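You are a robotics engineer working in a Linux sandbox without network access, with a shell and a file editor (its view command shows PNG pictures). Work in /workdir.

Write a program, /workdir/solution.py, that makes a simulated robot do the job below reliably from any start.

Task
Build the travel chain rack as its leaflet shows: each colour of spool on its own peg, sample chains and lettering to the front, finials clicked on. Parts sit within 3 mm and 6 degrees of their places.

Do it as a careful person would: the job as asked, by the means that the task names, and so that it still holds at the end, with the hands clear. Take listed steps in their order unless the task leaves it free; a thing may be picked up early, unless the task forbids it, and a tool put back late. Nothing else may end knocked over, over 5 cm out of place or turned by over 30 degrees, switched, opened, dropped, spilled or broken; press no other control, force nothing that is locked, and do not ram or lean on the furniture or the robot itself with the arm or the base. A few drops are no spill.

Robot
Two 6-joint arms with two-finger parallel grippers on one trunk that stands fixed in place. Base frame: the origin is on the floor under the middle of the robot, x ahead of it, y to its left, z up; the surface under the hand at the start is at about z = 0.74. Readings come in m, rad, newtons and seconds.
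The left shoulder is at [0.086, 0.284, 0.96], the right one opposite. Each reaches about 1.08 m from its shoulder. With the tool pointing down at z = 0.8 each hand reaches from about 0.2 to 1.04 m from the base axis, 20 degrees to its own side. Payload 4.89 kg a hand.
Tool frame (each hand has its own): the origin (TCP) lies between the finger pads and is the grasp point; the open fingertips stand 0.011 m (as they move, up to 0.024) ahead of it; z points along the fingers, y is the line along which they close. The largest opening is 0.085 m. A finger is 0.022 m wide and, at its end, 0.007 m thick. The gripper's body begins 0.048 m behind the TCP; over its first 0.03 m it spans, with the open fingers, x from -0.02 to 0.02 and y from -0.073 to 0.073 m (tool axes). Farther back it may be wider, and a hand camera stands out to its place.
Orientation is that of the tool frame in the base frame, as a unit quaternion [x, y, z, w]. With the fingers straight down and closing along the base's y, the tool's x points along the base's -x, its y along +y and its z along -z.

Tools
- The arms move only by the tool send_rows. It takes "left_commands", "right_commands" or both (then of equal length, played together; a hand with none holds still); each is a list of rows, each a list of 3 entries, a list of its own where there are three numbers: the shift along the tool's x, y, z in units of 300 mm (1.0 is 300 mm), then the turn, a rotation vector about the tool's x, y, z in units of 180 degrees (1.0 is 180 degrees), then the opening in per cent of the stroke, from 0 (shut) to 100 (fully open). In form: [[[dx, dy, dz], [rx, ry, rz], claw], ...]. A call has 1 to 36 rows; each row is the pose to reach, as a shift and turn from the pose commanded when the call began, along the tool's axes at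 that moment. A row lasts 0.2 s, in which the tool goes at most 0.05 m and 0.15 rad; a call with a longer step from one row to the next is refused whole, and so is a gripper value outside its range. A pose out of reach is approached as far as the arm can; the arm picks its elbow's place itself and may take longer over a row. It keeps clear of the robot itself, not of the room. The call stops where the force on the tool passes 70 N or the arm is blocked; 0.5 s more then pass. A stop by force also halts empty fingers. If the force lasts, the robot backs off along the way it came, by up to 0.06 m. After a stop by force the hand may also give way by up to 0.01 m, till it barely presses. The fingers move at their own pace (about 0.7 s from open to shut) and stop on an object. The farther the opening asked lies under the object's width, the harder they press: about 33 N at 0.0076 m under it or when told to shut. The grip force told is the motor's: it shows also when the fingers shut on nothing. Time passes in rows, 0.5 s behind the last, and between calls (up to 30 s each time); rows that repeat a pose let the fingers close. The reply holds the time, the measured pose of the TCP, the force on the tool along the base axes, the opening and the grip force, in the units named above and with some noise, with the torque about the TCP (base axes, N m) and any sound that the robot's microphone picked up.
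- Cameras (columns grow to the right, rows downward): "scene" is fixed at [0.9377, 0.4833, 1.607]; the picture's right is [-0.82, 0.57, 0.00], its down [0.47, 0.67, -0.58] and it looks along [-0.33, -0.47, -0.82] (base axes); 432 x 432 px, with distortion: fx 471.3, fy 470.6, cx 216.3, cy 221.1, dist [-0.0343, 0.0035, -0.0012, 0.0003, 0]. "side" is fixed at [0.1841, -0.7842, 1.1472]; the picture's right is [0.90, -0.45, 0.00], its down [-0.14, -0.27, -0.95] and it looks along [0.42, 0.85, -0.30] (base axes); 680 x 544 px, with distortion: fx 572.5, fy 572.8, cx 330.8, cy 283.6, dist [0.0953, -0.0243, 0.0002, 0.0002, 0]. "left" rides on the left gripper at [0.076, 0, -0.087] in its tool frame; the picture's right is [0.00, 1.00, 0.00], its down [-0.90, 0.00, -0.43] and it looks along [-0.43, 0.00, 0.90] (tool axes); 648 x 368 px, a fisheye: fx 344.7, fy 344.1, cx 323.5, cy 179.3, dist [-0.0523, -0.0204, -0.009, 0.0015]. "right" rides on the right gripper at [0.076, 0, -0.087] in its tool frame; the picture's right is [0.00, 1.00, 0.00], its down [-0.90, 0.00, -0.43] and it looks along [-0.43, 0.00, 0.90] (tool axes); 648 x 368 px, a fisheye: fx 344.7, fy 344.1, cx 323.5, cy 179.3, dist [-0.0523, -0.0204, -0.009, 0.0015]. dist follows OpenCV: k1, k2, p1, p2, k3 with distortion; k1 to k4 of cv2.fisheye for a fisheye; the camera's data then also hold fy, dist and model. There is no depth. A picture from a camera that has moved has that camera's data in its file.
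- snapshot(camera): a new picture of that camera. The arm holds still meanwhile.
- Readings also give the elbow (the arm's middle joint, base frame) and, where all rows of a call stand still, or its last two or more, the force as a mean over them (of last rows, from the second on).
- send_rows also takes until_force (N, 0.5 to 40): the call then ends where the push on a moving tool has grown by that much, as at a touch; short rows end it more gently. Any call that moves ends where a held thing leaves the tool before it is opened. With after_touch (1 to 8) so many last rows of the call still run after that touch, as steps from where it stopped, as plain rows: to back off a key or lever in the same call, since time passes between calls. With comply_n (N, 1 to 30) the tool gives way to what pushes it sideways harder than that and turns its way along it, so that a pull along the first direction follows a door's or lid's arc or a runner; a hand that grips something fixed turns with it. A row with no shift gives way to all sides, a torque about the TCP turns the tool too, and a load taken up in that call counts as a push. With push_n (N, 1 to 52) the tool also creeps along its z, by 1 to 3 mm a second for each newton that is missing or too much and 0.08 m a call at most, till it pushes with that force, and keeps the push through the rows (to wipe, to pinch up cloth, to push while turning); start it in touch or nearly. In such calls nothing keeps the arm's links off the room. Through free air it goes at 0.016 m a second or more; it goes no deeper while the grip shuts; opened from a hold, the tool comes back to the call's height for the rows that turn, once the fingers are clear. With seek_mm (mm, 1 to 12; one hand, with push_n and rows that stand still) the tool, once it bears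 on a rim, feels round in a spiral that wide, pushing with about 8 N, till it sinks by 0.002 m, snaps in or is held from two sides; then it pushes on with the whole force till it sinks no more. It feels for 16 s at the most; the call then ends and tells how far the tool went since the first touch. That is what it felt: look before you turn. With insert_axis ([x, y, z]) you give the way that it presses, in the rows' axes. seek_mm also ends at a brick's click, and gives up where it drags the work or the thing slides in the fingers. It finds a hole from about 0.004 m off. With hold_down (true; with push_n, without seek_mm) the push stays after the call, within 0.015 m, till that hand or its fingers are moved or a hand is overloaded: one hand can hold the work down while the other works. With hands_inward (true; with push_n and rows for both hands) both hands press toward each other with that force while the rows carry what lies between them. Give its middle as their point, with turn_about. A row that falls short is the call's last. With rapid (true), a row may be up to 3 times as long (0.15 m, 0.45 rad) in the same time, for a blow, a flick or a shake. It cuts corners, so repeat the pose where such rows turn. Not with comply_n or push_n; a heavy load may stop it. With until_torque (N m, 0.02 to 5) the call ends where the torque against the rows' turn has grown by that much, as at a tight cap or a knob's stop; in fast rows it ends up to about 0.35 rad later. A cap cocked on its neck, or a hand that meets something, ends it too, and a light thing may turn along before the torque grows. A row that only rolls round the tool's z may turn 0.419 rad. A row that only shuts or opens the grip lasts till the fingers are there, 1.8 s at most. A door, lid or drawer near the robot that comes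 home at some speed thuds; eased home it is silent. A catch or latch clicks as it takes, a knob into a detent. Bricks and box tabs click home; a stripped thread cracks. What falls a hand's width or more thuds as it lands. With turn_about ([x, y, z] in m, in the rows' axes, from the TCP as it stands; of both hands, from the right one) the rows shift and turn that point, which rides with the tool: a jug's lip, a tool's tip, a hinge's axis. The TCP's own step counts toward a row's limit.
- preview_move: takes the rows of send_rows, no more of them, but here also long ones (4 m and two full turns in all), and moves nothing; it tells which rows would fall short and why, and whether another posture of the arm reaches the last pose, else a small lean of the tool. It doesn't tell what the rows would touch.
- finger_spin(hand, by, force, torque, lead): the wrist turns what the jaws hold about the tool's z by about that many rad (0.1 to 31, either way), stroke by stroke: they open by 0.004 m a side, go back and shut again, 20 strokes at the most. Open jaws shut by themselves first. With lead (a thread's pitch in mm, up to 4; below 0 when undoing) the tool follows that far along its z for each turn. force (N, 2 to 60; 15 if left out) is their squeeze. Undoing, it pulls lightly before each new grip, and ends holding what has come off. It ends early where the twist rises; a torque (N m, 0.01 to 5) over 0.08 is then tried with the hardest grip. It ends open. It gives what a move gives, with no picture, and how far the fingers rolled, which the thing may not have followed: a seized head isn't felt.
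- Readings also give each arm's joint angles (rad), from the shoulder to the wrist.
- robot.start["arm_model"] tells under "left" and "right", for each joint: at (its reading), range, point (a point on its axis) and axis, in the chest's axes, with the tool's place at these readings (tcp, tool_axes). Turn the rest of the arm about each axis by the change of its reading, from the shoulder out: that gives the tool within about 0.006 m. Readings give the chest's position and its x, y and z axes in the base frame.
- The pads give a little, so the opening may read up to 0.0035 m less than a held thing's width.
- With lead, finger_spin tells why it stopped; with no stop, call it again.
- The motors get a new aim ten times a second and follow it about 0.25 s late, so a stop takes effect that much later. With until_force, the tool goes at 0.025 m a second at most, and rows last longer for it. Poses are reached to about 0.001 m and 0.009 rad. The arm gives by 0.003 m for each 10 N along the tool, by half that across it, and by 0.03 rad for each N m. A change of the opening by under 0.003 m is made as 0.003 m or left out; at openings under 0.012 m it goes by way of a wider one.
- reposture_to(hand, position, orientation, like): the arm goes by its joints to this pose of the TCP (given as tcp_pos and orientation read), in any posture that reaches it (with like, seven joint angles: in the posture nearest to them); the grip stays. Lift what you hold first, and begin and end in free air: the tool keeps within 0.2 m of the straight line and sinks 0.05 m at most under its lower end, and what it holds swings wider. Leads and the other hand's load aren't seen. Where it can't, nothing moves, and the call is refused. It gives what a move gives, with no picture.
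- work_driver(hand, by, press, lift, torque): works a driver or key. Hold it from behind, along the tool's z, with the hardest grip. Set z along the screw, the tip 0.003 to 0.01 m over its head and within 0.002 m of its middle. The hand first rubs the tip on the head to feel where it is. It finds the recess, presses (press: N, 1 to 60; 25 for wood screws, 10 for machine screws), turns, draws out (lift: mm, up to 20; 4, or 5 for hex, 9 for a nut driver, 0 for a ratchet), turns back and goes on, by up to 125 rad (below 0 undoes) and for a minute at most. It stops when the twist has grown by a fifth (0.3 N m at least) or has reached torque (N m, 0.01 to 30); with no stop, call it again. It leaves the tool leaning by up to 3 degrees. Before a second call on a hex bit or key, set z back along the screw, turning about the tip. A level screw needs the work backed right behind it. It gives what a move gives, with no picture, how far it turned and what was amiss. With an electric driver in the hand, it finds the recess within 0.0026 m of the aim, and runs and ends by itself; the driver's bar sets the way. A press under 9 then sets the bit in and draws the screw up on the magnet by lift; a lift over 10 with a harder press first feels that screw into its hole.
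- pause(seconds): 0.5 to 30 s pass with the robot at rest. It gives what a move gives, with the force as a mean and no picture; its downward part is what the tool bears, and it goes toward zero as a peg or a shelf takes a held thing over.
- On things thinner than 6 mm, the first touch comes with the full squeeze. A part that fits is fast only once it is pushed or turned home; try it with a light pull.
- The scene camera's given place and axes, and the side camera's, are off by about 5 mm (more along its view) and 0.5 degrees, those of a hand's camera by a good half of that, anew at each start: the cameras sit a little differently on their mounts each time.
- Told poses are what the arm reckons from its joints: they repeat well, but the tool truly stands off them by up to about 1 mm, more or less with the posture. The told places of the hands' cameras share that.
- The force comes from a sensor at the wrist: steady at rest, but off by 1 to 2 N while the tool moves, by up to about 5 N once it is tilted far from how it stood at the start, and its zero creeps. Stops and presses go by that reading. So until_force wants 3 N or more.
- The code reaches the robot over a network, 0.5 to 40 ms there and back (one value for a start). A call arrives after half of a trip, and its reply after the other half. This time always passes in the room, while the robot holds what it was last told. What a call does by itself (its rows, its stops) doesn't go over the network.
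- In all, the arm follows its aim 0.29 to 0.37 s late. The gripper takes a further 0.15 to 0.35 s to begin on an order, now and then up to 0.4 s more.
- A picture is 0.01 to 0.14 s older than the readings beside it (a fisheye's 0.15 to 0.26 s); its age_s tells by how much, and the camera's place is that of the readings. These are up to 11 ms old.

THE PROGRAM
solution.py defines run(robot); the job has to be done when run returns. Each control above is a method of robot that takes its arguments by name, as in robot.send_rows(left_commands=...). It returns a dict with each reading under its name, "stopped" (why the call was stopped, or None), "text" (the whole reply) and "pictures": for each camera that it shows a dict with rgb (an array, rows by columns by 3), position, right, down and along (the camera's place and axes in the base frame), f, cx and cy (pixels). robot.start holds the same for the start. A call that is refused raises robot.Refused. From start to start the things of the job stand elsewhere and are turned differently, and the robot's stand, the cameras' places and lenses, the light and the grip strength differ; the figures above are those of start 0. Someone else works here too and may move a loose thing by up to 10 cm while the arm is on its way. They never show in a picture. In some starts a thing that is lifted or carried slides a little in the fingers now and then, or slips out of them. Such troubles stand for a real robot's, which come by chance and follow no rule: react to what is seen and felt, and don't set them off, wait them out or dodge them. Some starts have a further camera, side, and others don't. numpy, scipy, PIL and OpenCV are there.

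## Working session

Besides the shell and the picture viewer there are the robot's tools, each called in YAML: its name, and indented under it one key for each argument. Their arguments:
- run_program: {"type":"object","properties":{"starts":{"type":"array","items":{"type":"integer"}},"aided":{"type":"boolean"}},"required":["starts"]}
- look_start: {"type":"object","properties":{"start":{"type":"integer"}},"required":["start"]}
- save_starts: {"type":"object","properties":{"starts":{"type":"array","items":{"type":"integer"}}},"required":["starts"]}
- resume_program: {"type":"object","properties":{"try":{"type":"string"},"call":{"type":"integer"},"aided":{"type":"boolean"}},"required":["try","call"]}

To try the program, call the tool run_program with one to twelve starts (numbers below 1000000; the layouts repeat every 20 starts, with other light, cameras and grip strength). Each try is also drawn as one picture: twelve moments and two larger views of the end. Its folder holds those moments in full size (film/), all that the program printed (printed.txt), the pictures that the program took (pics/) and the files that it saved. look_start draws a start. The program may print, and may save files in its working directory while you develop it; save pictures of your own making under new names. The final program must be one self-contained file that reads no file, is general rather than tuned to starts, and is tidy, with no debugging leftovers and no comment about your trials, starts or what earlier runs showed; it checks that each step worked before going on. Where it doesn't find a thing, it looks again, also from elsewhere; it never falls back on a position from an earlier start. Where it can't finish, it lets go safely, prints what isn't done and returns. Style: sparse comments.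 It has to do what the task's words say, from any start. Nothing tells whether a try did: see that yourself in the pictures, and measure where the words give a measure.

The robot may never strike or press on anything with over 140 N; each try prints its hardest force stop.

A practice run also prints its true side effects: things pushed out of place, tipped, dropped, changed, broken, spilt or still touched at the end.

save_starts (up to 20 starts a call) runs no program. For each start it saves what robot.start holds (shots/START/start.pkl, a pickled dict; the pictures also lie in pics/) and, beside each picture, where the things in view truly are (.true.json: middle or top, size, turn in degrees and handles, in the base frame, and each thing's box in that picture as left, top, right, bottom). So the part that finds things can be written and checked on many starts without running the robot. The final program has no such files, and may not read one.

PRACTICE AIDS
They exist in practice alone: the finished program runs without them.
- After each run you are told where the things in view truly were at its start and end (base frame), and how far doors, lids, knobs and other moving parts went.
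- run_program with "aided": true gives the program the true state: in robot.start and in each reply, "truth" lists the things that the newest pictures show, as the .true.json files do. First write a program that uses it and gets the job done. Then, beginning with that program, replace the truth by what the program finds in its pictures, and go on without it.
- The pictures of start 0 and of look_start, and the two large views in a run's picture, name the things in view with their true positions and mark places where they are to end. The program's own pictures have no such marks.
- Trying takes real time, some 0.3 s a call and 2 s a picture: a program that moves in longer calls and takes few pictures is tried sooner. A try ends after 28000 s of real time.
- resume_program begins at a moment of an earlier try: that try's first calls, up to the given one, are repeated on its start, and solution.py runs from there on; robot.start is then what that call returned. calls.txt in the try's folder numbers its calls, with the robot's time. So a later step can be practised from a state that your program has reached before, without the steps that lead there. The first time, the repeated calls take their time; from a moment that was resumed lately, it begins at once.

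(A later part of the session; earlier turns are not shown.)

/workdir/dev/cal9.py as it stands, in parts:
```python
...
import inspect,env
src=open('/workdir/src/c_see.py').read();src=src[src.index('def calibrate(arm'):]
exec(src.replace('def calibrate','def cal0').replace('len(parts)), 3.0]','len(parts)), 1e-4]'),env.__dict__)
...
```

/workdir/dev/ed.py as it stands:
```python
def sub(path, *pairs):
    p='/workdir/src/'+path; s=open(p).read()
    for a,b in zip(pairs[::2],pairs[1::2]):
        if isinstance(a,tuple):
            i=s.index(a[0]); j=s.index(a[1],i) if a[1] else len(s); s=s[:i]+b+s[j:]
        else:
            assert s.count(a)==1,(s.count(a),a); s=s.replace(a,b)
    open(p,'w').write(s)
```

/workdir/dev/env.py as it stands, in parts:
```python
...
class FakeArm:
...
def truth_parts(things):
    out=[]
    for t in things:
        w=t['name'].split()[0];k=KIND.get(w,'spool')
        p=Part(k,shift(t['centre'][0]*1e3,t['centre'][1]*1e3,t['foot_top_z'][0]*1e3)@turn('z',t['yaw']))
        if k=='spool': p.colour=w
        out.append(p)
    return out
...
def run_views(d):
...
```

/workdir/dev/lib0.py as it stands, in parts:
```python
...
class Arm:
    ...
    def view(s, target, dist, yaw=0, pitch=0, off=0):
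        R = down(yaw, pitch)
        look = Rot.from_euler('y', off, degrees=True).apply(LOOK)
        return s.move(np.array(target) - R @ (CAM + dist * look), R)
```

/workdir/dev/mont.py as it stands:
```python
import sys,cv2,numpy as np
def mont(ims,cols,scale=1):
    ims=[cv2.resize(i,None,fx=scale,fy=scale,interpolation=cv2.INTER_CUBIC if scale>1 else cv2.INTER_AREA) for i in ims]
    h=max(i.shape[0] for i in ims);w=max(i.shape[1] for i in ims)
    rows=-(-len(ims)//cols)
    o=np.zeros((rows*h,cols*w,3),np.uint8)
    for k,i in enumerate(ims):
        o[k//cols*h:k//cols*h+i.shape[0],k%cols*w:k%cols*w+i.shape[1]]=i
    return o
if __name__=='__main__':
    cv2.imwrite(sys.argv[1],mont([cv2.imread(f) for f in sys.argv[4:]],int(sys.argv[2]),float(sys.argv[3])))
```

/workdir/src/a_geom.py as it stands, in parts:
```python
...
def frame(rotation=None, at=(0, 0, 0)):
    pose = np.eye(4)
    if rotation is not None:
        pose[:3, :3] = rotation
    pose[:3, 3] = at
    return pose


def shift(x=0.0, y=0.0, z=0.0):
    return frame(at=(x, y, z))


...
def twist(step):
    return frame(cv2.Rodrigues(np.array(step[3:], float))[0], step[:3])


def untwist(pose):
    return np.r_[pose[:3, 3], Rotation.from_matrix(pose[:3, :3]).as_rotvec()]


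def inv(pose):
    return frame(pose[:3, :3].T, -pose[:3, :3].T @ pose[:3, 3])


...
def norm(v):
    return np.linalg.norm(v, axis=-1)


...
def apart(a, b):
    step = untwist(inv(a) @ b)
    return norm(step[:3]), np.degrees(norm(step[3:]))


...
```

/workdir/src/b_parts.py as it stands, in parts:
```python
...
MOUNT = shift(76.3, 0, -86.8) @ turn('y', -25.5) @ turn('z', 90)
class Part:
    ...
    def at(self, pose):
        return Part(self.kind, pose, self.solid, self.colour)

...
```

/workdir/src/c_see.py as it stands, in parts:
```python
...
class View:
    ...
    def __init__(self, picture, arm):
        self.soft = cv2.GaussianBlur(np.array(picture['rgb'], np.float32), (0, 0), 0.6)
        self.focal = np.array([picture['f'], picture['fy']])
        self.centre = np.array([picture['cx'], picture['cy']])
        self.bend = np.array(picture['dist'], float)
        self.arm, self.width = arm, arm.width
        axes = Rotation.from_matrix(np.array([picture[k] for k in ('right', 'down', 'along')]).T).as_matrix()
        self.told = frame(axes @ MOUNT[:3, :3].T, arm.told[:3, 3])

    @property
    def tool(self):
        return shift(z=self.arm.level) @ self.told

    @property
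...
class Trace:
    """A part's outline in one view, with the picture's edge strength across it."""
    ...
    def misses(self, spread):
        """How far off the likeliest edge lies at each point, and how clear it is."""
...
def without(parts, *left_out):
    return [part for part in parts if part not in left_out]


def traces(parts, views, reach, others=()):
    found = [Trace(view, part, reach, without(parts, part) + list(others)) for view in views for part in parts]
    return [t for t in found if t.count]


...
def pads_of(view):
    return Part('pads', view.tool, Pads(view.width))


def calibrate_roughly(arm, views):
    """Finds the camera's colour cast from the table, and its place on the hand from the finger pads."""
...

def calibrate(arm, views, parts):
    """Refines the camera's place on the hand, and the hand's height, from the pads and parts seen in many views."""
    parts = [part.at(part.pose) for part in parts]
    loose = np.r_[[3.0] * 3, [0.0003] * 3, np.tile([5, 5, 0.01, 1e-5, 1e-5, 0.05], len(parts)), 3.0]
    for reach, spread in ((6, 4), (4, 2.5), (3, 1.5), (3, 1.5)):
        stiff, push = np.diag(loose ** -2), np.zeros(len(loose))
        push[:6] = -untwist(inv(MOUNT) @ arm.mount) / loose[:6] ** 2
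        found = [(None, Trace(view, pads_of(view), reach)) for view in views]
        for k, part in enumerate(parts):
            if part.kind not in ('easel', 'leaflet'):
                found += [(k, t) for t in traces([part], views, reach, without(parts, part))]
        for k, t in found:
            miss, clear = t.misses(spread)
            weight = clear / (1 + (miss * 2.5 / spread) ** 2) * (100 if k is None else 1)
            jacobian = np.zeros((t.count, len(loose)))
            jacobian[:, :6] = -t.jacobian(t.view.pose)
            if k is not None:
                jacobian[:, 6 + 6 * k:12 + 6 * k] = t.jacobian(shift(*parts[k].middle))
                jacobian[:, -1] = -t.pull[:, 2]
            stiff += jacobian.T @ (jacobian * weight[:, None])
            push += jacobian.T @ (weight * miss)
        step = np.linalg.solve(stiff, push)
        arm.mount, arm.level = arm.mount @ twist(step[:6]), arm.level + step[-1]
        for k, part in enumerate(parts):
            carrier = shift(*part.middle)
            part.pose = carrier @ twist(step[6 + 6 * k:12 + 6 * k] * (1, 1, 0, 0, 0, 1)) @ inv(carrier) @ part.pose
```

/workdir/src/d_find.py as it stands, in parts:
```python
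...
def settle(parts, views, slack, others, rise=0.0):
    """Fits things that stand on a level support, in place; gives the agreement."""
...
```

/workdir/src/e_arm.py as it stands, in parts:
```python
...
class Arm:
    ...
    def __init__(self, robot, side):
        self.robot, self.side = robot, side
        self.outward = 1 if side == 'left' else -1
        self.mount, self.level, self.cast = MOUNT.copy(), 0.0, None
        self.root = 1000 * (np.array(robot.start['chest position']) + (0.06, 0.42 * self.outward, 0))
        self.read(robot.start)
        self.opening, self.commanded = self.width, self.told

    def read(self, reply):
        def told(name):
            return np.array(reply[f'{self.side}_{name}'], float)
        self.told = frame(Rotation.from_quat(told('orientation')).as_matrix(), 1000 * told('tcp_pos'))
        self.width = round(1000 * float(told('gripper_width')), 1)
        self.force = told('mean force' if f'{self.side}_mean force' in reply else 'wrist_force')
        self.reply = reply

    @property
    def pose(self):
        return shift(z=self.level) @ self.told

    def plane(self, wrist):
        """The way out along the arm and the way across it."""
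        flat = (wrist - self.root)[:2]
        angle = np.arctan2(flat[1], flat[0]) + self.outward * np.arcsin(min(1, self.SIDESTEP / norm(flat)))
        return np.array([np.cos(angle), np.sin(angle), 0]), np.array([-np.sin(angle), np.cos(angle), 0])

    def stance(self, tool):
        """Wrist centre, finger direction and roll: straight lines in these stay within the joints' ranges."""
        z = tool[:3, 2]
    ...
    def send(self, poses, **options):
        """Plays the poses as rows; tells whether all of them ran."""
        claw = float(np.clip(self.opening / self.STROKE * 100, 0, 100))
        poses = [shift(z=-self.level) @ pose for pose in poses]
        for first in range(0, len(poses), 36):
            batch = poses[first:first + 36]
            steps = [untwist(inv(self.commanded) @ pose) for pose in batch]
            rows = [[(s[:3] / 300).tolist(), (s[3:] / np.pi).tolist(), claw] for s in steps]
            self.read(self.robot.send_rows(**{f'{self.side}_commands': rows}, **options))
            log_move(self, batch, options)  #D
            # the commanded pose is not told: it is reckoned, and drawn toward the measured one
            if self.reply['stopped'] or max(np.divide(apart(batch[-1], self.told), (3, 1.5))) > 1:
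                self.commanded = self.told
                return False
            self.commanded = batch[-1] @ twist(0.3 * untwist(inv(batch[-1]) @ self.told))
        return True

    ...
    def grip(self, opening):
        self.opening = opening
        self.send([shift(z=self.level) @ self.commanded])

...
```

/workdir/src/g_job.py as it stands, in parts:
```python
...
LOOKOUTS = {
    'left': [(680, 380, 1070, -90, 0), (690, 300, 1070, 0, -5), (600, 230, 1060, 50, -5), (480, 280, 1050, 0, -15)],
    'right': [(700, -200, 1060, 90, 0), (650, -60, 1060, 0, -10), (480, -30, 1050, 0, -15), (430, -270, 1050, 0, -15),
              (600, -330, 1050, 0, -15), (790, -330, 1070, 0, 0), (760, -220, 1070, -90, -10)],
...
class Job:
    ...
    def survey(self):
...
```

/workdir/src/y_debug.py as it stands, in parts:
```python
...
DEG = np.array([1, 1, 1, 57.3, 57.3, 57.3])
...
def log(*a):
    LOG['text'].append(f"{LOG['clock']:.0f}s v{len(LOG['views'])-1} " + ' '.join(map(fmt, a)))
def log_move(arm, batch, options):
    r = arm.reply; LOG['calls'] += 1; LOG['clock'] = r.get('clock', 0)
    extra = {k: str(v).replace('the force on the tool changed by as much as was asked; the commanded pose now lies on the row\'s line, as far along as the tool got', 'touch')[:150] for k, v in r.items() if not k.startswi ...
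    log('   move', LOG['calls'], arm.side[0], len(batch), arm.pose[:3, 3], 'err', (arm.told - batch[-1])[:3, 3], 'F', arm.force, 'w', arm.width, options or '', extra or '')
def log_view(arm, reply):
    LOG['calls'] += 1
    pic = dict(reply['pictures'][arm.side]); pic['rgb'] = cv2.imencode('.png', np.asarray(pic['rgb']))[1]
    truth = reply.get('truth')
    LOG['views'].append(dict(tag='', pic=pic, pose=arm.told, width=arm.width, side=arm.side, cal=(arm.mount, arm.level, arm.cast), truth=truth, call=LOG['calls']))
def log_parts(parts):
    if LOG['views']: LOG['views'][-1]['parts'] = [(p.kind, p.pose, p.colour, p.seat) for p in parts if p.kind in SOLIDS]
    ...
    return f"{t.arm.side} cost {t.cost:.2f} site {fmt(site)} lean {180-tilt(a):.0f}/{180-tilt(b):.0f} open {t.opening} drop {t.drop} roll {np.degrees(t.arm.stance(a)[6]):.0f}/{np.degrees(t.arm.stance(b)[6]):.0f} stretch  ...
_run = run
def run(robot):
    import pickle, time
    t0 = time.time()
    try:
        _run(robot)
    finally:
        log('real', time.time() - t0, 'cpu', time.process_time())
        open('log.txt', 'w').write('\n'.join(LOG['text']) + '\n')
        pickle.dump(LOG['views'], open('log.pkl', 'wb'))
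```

```bash
cd /workdir && export OMP_NUM_THREADS=1 && cat > dev/e.py <<'E'
from ed import sub
sub('c_see.py',
"""        self.told = frame(axes @ MOUNT[:3, :3].T, arm.told[:3, 3])

    @property
    def tool(self):
        return shift(z=self.arm.level) @ self.told
""","""        self.tool = frame(axes @ MOUNT[:3, :3].T, arm.pose[:3, 3])
""",
("def calibrate(arm","# ----" if False else None),
'''def calibrate(arm, views, parts):
    """Refines the camera's place on the hand from the pads and from parts seen in many views."""
    parts = [part.at(part.pose) for part in parts]
    loose = np.r_[[3.0] * 3, [0.0003] * 3, np.tile([5, 5, 0.01, 1e-5, 1e-5, 0.05], len(parts))]
    for reach, spread in ((6, 4), (4, 2.5), (3, 1.5), (3, 1.5)):
        stiff, push = np.diag(loose ** -2), np.zeros(len(loose))
        push[:6] = -untwist(inv(MOUNT) @ arm.mount) / loose[:6] ** 2
        found = [(None, Trace(view, pads_of(view), reach)) for view in views]
        for k, part in enumerate(parts):
            if part.kind not in ('easel', 'leaflet'):
                found += [(k, t) for t in traces([part], views, reach, without(parts, part))]
        for k, t in found:
            miss, clear = t.misses(spread)
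            weight = clear / (1 + (miss * 2.5 / spread) ** 2) * (100 if k is None else 1)
            jacobian = np.zeros((t.count, len(loose)))
            jacobian[:, :6] = -t.jacobian(t.view.pose)
            if k is not None:
                jacobian[:, 6 + 6 * k:12 + 6 * k] = t.jacobian(shift(*parts[k].middle))
            stiff += jacobian.T @ (jacobian * weight[:, None])
            push += jacobian.T @ (weight * miss)
        step = np.linalg.solve(stiff, push)
        arm.mount = arm.mount @ twist(step[:6])
        for k, part in enumerate(parts):
            carrier = shift(*part.middle)
            part.pose = carrier @ twist(step[6 + 6 * k:12 + 6 * k] * (1, 1, 0, 0, 0, 1)) @ inv(carrier) @ part.pose


''')
sub('e_arm.py',
"self.mount, self.level, self.cast = MOUNT.copy(), 0.0, None","self.mount, self.cast = MOUNT.copy(), None",
"self.width, self.told\n","self.width, self.pose\n",
"self.told = frame(Rot","self.pose = frame(Rot",
"""    @property
    def pose(self):
        return shift(z=self.level) @ self.told

""","",
"        poses = [shift(z=-self.level) @ pose for pose in poses]\n","",
"apart(batch[-1], self.told)","apart(batch[-1], self.pose)",
"self.commanded = self.told\n","self.commanded = self.pose\n",
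"@ self.told))","@ self.pose))",
"[shift(z=self.level) @ self.commanded]","[self.commanded]")
sub('y_debug.py',"(arm.told - batch","(arm.pose - batch","pose=arm.told","pose=arm.pose","arm.level","0")
E
python dev/e.py; sed -i 's/a\.told=/a.pose=/g' dev/env.py; cat > dev/t.py <<'E'
from env import *
for s in (38,25,27,30,32):
  V=run_views(f'010_start{s}')
  for i in (11,12,13,15,16,17)[:3 if s==38 else 6]:
    v=V[i];o=[]
    for t in v.log['truth']:
        p=truth_parts([t])[0]
        if p.kind in('cheek','base'):
            if p.kind=='cheek': p.pose[2,3]=t['centre'][2]*1e3-102.8
            others=[q for q in v.parts if norm(q.middle-p.middle)>12]
            q=p.at(p.pose);sh=settle([q],[v],4,others)
            if sh>0:o.append(f"{p.kind}{'*' if norm((p.middle-v.tool[:3,3])[:2])<20 else ''} {sh:.2f} {untwist(inv(p.pose)@q.pose)[:2]}")
    print(s,i,*o)
E
python dev/t.py
```

```text
38 11 base 0.92 [-0.07 -2.27] cheek 0.91 [ 0.2  -1.76] cheek* 0.85 [-0.64 -1.39]
38 12 base 1.00 [-0.34 -2.85] cheek 0.74 [-0.99 -1.83] cheek* 0.84 [-0.56 -0.74]
38 13 base 1.00 [-0.1  -2.62] cheek 0.50 [-0.74 -1.35] cheek* 0.73 [ 0.06 -0.88]
25 11 base 0.92 [-0.12 -0.78] cheek 0.87 [-0.16 -1.17] cheek* 0.90 [-0.14 -1.12]
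25 12 base 1.00 [-0.45 -0.96] cheek 0.99 [-0.79 -1.47] cheek* 0.81 [0.55 0.18]
25 13 base 1.00 [-0.05 -0.99] cheek 0.82 [-0.84 -1.58] cheek* 0.79 [ 0.24 -0.86]
25 15 base 0.85 [ 0.1  -0.46] cheek* 0.80 [-0.08 -1.01] cheek 0.08 [-0.1   0.49]
25 16 base 0.94 [-0.1 -0.7] cheek* 0.82 [0.41 0.47] cheek 0.88 [-0.52 -0.28]
25 17 base 1.00 [ 0.11 -1.07] cheek* 0.90 [ 0.24 -0.68] cheek 0.87 [-0.56 -0.54]
27 11 base 1.00 [ 0.   -0.07] cheek 0.91 [-0.22  0.02] cheek* 0.91 [ 0.45 -0.16]
27 12 base 1.00 [-0.61  0.41] cheek 0.50 [0.13 0.21] cheek* 0.78 [0.01 0.58]
27 13 base 1.00 [-0.81  0.27] cheek 0.25 [0.1  0.17] cheek* 0.75 [-0.25  0.5 ]
27 15 base 0.85 [-0.51  0.3 ] cheek* 0.88 [-0.43  0.09] cheek 0.33 [-0.08  0.14]
27 16 base 1.00 [-0.58  0.8 ] cheek* 0.74 [-0.51 -0.42] cheek 0.82 [-0.84  0.2 ]
27 17 base 0.99 [-0.58  0.88] cheek* 0.79 [-0.53 -0.22] cheek 0.84 [-1.02  0.25]
30 11 base 0.88 [-0.42 -0.41] cheek* 0.92 [ 0.85 -1.01] cheek 0.83 [-0.11 -1.02]
30 12 base 1.00 [-0.43 -1.29] cheek* 0.83 [ 0.66 -2.28] cheek 0.92 [-0.21 -1.28]
30 13 base 1.00 [-0.53 -1.35] cheek* 0.74 [ 0.38 -1.65] cheek 0.86 [-0.47 -1.35]
30 15 base 0.90 [-0.18 -0.87] cheek 0.33 [ 0.04 -0.13] cheek* 0.84 [ 0.28 -1.62]
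30 16 base 0.91 [-0.07 -1.76] cheek 0.92 [-1.03 -1.56] cheek* 0.78 [ 0.72 -1.32]
30 17 base 0.90 [-0.19 -1.4 ] cheek 0.93 [-1.11 -1.42] cheek* 0.77 [ 0.05 -1.41]
32 11 base 0.85 [-0.28  0.06] cheek* 0.90 [-0.46 -0.52] cheek 0.90 [0.09 0.44]
32 12 base 1.00 [-0.23 -0.46] cheek* 0.92 [0.41 0.04]
32 13 base 1.00 [-0.34 -0.17] cheek* 0.87 [-0.05 -0.7 ]
32 15 base 0.94 [-0.4  0.4] cheek* 0.90 [0.47 0.46]
32 16 base 0.99 [-0.5 -0.1] cheek 0.93 [-0.8   0.33] cheek* 0.82 [0.05 0.11]
32 17 base 0.99 [-0.03 -0.17] cheek 0.94 [-0.55  0.2 ] cheek* 0.67 [-0.13  1.05]
```

```bash
cd /workdir && export OMP_NUM_THREADS=1 && cat > dev/cal10.py <<'E'
from env import *
# bundle with true poses: mount(6) + focal + cx,cy + arm offset in base frame(3)
for s in sys.argv[1:]:
    V=run_views(f'010_start{s}')
    for side in ('left','right'):
        W=[v for v in V if v.arm.side==side and v.log['truth']];N=[v for v in W if v.parts]
        if len(N)<2: continue
        W=[v for v in W if v in V[:11]]+N[::len(N)//10+1]
        a=FakeArm(side);old=N[0].arm.mount
        for v in W:
            v.arm=a;v.f0,v.c0=v.focal,v.centre
            v.T=[p for p in truth_parts([t for t in v.log['truth'] if t['tilt']==0 and abs(t['foot_top_z'][0]-.743)<.0045])]
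        for name,lens in (('fix',1e-7),('lens',1.)):
          a.mount=old.copy();df=0;dc=np.zeros(2);off=np.zeros(3)
          loose=np.r_[[5.]*3,[.02]*3,.02*lens,3*lens,3*lens,[.05]*3]
          for reach,spread in ((6,4),(4,2.5),(3,1.5),(3,1.5)):
            H=np.diag(loose**-2);b=np.zeros(12);b[9:]=-off/loose[9:]**2;R=[]
            for v in W:
                v.focal=v.f0*(1+df);v.centre=v.c0+dc
                F=[(Trace(v,pads_of(v),reach),1)] if v.width>84 else []
                for p in v.T: F.append((Trace(v,p.at(shift(*-off)@p.pose),reach,[q for q in (v.parts or N[0].parts) if norm(q.middle-p.middle)>8]),0))
                for t,pad in F:
                    if not t.count: continue
                    m,c=t.misses(spread);w=c/(1+(m*2.5/spread)**2)*(30 if pad else 1)
                    J=np.c_[-t.jacobian(v.pose),((t.pixels-v.centre)*t.normal).sum(1),t.normal,-t.pull*(1-pad)]
                    H+=J.T@(J*w[:,None]);b+=J.T@(w*m)
                    if not pad:R.append(np.abs(m[c>.5]))
            d=np.linalg.solve(H,b);a.mount=a.mount@twist(d[:6]);df+=d[6];dc+=d[7:9];off+=d[9:]
          print(s,side,name,(untwist(inv(MOUNT)@old)*DEG)[3:],untwist(inv(MOUNT)@a.mount)*DEG,f'f {df*100:.2f}%',dc,off,f'{np.median(np.concatenate(R)):.2f}',flush=True)
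E
python dev/cal10.py 38 23 25 > /tmp/o1 & python dev/cal10.py 27 30 32 > /tmp/o2; wait; cat /tmp/o1 /tmp/o2
```

```text
38 left fix [-0.2  -0.04  0.18] [-1.51  2.53 -1.2  -0.6  -0.13  0.19] f -0.00% [ 0. -0.] [ 0.41 -0.09  0.16] 0.42
38 left lens [-0.2  -0.04  0.18] [-1.61  2.55 -1.06 -0.6   0.14  0.17] f -0.10% [1.28 0.02] [ 0.39 -0.1   0.1 ] 0.39
23 left fix [0.03 0.02 0.04] [ 1.96 -0.25 -0.07 -0.06 -0.01 -0.03] f -0.00% [ 0. -0.] [ 0.36 -0.09  0.25] 0.43
23 left lens [0.03 0.02 0.04] [ 1.83 -0.23  0.2   0.    0.43 -0.03] f -0.19% [ 2.13 -0.32] [ 0.36 -0.1   0.06] 0.38
23 right fix [-0.24  0.2  -0.01] [-3.39  0.89  0.2  -0.28  0.25 -0.04] f 0.00% [0. 0.] [-0.08  0.3  -0.01] 0.34
23 right lens [-0.24  0.2  -0.01] [-3.4   0.89  0.16 -0.34  0.4  -0.04] f 0.03% [0.87 0.3 ] [-0.1   0.31  0.03] 0.33
25 left fix [-0.05 -0.18  0.07] [ 1.71  0.04 -4.11 -0.21 -0.34  0.12] f -0.00% [0. 0.] [ 0.07 -0.01  0.01] 0.34
25 left lens [-0.05 -0.18  0.07] [ 1.67  0.04 -4.08 -0.28 -0.14  0.11] f -0.01% [1.06 0.4 ] [ 0.07 -0.01 -0.01] 0.32
25 right fix [-0.08  0.23 -0.11] [-1.09 -1.81 -2.21 -0.08  0.24 -0.1 ] f 0.00% [ 0. -0.] [ 0.26 -0.42 -0.25] 0.44
25 right lens [-0.08  0.23 -0.11] [-1.12 -1.78 -2.66  0.    0.24 -0.11] f 0.28% [-0.03 -0.39] [ 0.22 -0.38 -0.02] 0.40
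27 left fix [0.06 0.27 0.06] [-2.45 -0.79 -1.55  0.13  0.35  0.02] f -0.00% [ 0. -0.] [-0.14 -0.07 -0.02] 0.38
27 left lens [0.06 0.27 0.06] [-2.47 -0.78 -1.5   0.14  0.57  0.01] f -0.03% [ 1.22 -0.06] [-0.14 -0.08 -0.05] 0.37
27 right fix [-0.09  0.34 -0.05] [-0.51  2.33 -7.28 -0.14  0.44 -0.1 ] f 0.00% [ 0. -0.] [-0.19 -0.11 -0.12] 0.34
27 right lens [-0.09  0.34 -0.05] [-0.56  2.35 -7.58 -0.09  0.58 -0.11] f 0.19% [ 0.72 -0.2 ] [-0.23 -0.1   0.05] 0.31
30 left fix [ 0.05 -0.02  0.05] [ 1.87 -1.53 -2.93  0.02 -0.05  0.08] f -0.00% [0. 0.] [0.3  0.15 0.15] 0.42
30 left lens [ 0.05 -0.02  0.05] [ 1.8  -1.53 -2.7  -0.08  0.22  0.06] f -0.13% [1.4  0.52] [0.32 0.15 0.06] 0.39
32 left fix [-0.1  -0.03 -0.13] [-0.17  2.97 -2.91 -0.21 -0.11 -0.08] f -0.00% [0. 0.] [-0.11  0.04  0.01] 0.38
32 left lens [-0.1  -0.03 -0.13] [-0.26  2.97 -2.7  -0.46 -0.01 -0.11] f -0.11% [0.39 1.36] [-0.08  0.03 -0.04] 0.36
32 right fix [-0.05  0.03  0.04] [-1.57 -1.18  0.18 -0.03 -0.02  0.05] f 0.00% [0. 0.] [-0.09 -0.24 -0.13] 0.34
32 right lens [-0.05  0.03  0.04] [-1.6  -1.18 -0.05 -0.02  0.32  0.03] f 0.15% [1.83 0.01] [-0.09 -0.2   0.03] 0.33
```

```bash
cd /workdir && export OMP_NUM_THREADS=1 && cat /tmp/o1 /tmp/o2 | grep fix > v/ref_cal.txt; cat > dev/cal9.py <<'E'
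from env import *
import re,env
src=open('/workdir/src/c_see.py').read();src=src[src.index('def calibrate(arm'):]
ref={tuple(l.split()[:2]):np.array(re.findall(r'\[(.*?)\]',l)[1].split(),float) for l in open('v/ref_cal.txt')}
for (s,side),r in ref.items():
    if s not in sys.argv: continue
    V=run_views(f'010_start{s}');S=[v for v in V[:11] if v.arm.side==side]
    a=FakeArm(side)
    for v in S: v.arm=a
    calibrate_roughly(a,S);m0=a.mount.copy();o=[]
    for pr in ('0.0003','0.001','0.004'):
        exec(src.replace('0.0003',pr),env.__dict__);a.mount=m0;env.calibrate(a,S,V[11].parts);o.append((untwist(inv(MOUNT)@a.mount)*DEG-r)[3:])
    env.calibrate(a,S,V[11].parts);o.append((untwist(inv(MOUNT)@a.mount)*DEG-r))
    print(s,side,*o,flush=True)
E
python dev/cal9.py 38 23 25 > /tmp/o1 & python dev/cal9.py 27 30 32 > /tmp/o2; wait; cat /tmp/o1 /tmp/o2
```

```text
38 left [ 0.28  0.04 -0.01] [ 0.11 -0.    0.02] [ 0.09 -0.01  0.02] [ 0.03  0.18 -0.04  0.09 -0.01  0.02]
23 left [0.03 0.03 0.07] [0.03 0.03 0.07] [0.03 0.03 0.07] [-0.01  0.07  0.01  0.03  0.03  0.07]
23 right [ 0.02 -0.05  0.03] [-0.03 -0.02  0.02] [-0.04 -0.02  0.02] [ 0.04 -0.08  0.02 -0.04 -0.02  0.02]
25 left [ 0.07  0.14 -0.04] [ 0.02  0.06 -0.02] [ 0.02  0.05 -0.01] [-0.12  0.03 -0.04  0.02  0.04 -0.01]
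25 right [ 0.05 -0.01 -0.01] [ 0.04  0.05 -0.03] [ 0.04  0.05 -0.03] [-0.16  0.09 -0.06  0.04  0.06 -0.03]
27 left [-0.05 -0.07  0.03] [-0.01  0.03  0.01] [-0.01  0.03  0.01] [-0.08 -0.01  0.02 -0.01  0.04  0.  ]
27 right [ 0.07 -0.1   0.05] [ 0.03 -0.01  0.02] [ 0.03 -0.    0.02] [ 0.01  0.04 -0.04  0.03 -0.    0.02]
30 left [-0.    0.03 -0.03] [ 0.    0.02 -0.03] [ 0.    0.02 -0.03] [-0.07  0.01  0.    0.    0.02 -0.03]
32 left [ 0.03  0.06 -0.05] [-0.02  0.06 -0.06] [-0.03  0.06 -0.06] [-0.17 -0.06  0.02 -0.03  0.06 -0.06]
32 right [-0.    0.05 -0.01] [-0.01  0.05 -0.01] [-0.01  0.05 -0.01] [-0.1  -0.03 -0.   -0.01  0.05 -0.01]
```

```bash
cd /workdir && export OMP_NUM_THREADS=1 && sed -i 's/\[0.0003\] \* 3/[0.003] * 3/' src/c_see.py && cat > dev/t.py <<'E'
from env import *
ims=[]
for s,idx in ((25,(1,2)),(32,(2,3)),(38,(1,2)),(27,(2,3))):
  V=run_views(f'010_start{s}');c=[v.arm for v in V[11:] if v.arm.side=='left'][0]
  for i in idx:
    v=V[i];v.arm=c;h=v.hue
    H=np.histogram2d(h[...,0].ravel(),h[...,1].ravel(),92,[(-.15,.45),(-.35,.25)])[0]
    Hs=ndimage.gaussian_filter(H,1);Hs[:40]=0;r,b=np.unravel_index(Hs.argmax(),H.shape);r=r*.6/92-.15;b=b*.6/92-.35
    m=norm(h[...,:2]-(r,b))<.03;print(s,i,round(r,2),round(b,2),np.percentile(h[m][:,2],(2,50,98)),np.percentile(h[norm(h[...,:2])<.04][:,2],(1,50,99)))
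    ims+=[cv2.resize(cv2.rotate(v.rgb[...,::-1],cv2.ROTATE_180),None,fx=.7,fy=.7,interpolation=cv2.INTER_AREA)]
cv2.imwrite('v/a.png',mont(ims,4))
E
python dev/t.py
```

```text
25 1 0.16 -0.11 [-0.45  0.04  0.21] [-0.88 -0.02  0.18]
25 2 0.16 -0.12 [-1.18 -0.06  0.12] [-0.4  -0.02  0.07]
32 2 0.11 0.0 [-2.25  0.2   0.25] [-0.66 -0.03  0.08]
32 3 0.16 -0.11 [-1.44  0.04  0.14] [-0.51 -0.02  0.07]
38 1 0.16 -0.12 [-0.61  0.05  0.25] [-0.69 -0.02  0.21]
38 2 0.16 -0.12 [-1.63 -0.12  0.04] [-0.68 -0.03  0.07]
27 2 0.11 0.0 [-2.05  0.22  0.29] [-0.57 -0.02  0.07]
27 3 0.16 -0.11 [-1.11 -0.04  0.1 ] [-0.45 -0.02  0.08]
```

View /workdir/v/a.png

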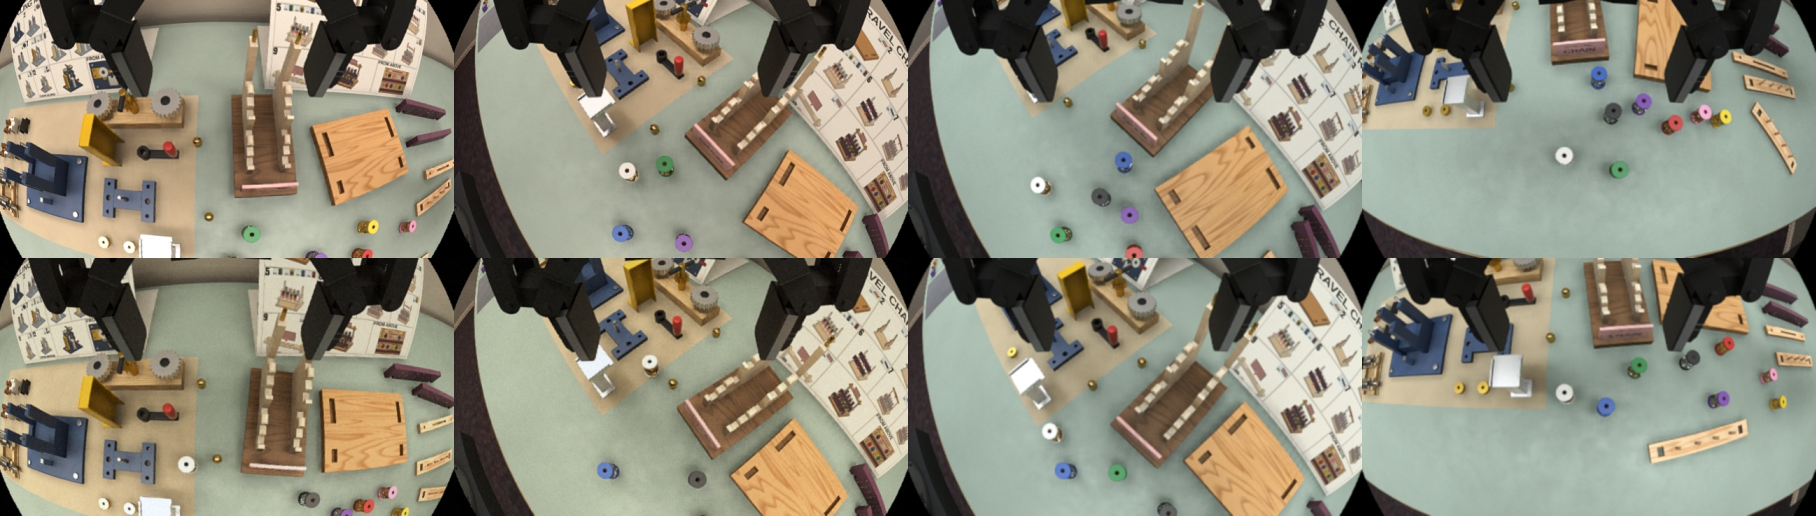

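```bash
cd /workdir && python -c "
import cv2
im=cv2.imread('runs/010_start27/film.png');print(im.shape)
h=im.shape[0];cv2.imwrite('v/a.png',im[int(h*.52):])"; grep -h -A3 'sign left' runs/010_start27/log.txt | head -2; grep -h 'heard' runs/010_start*/log.txt | grep move | cut -c1-170
```

```text
(1000, 1280, 3)
568s v78 == plan sign left cost 0.30 site [0.00 0.00 38.0] lean 0/0 open 27 drop 0 roll 77/72 stretch 465/754
572s v78    move 279 l 16 [594.9 216.6 847.0] err [-1.2 -0.15 0.76] F [0.64 -0.29 -0.07] w 45.20  
530s v73    move 256 l 18 [777.7 119.3 970.8] err [0.60 0.00 9.1] F [0.10 -0.50 17.0] w 16.80 {'until_force': 25} {'heard': 'snap'}
562s v77    move 273 l 18 [772.3 -58.9 971.6] err [0.30 -0.00 8.5] F [0.70 0.40 15.2] w 16.80 {'until_force': 25} {'heard': 'snap'}
530s v73    move 254 l 18 [688.7 203.8 970.4] err [0.70 0.30 8.9] F [-0.80 -0.40 19.1] w 16.80 {'until_force': 25} {'heard': 'snap'}
564s v77    move 271 l 18 [715.2 25.9 971.1] err [0.70 -0.40 9.9] F [-0.50 -0.60 18.6] w 16.80 {'until_force': 25} {'heard': 'snap'}
```

View /workdir/v/a.png

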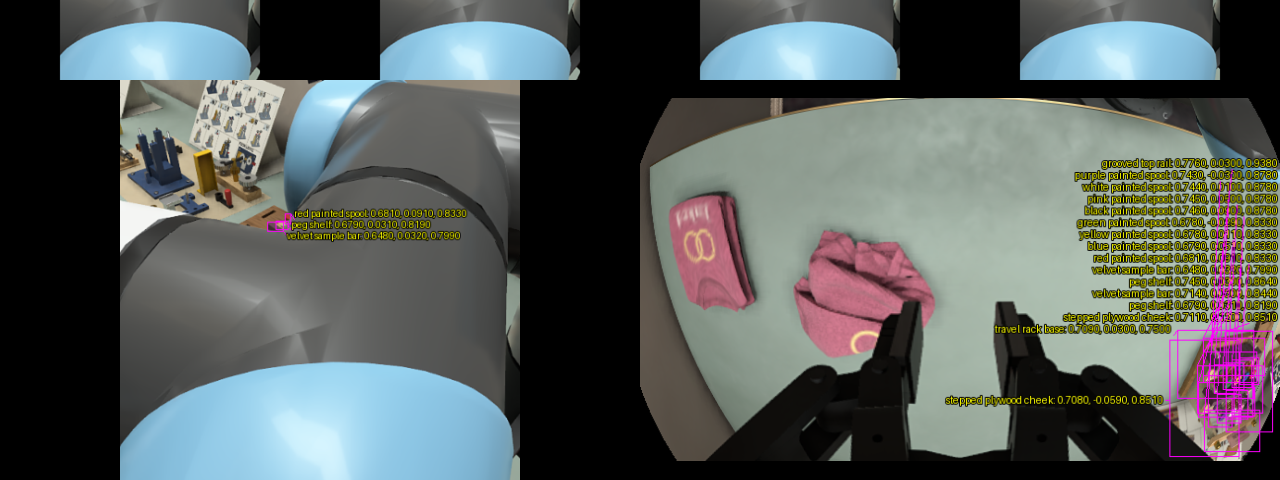

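```bash
cd /workdir && cat > dev/e.py <<'E'
from ed import sub
sub('g_job.py',
"""    'left': [(680, 380, 1070, -90, 0), (690, 300, 1070, 0, -5), (600, 230, 1060, 50, -5), (480, 280, 1050, 0, -15)],
""","""    'left': [(740, 520, 1070, -90, -15), (680, 380, 1070, -90, 0), (690, 300, 1070, 0, -5), (600, 230, 1060, 50, -5),
             (480, 280, 1050, 0, -15), (540, 480, 1070, -40, -15)],
""")
sub('y_debug.py',"        _run(robot)\n","        (TEST or _run)(robot)\n",
"_run = run\n","""def test_survey(robot):
    job = Job(robot); job.survey(); log_parts(job.parts)
TEST = None
_run = run
""")
E
python dev/e.py; cat > build.sh <<'E'
#!/bin/sh
cd /workdir
if [ "$1" = final ]; then cat src/[a-x]*.py | grep -v '#D$' > solution.py; else cat src/[a-y]*.py > solution.py; [ -n "$1" ] && echo "$1" >> solution.py; fi
python -c "import ast;ast.parse(open('solution.py').read())"; wc -l solution.py
E
./build.sh 'TEST = test_survey'; du -sh runs; df -h . | tail -1
```

```text
1297 solution.py
823M	runs
/dev/vda        252G  2.4G   79G   3% /
```

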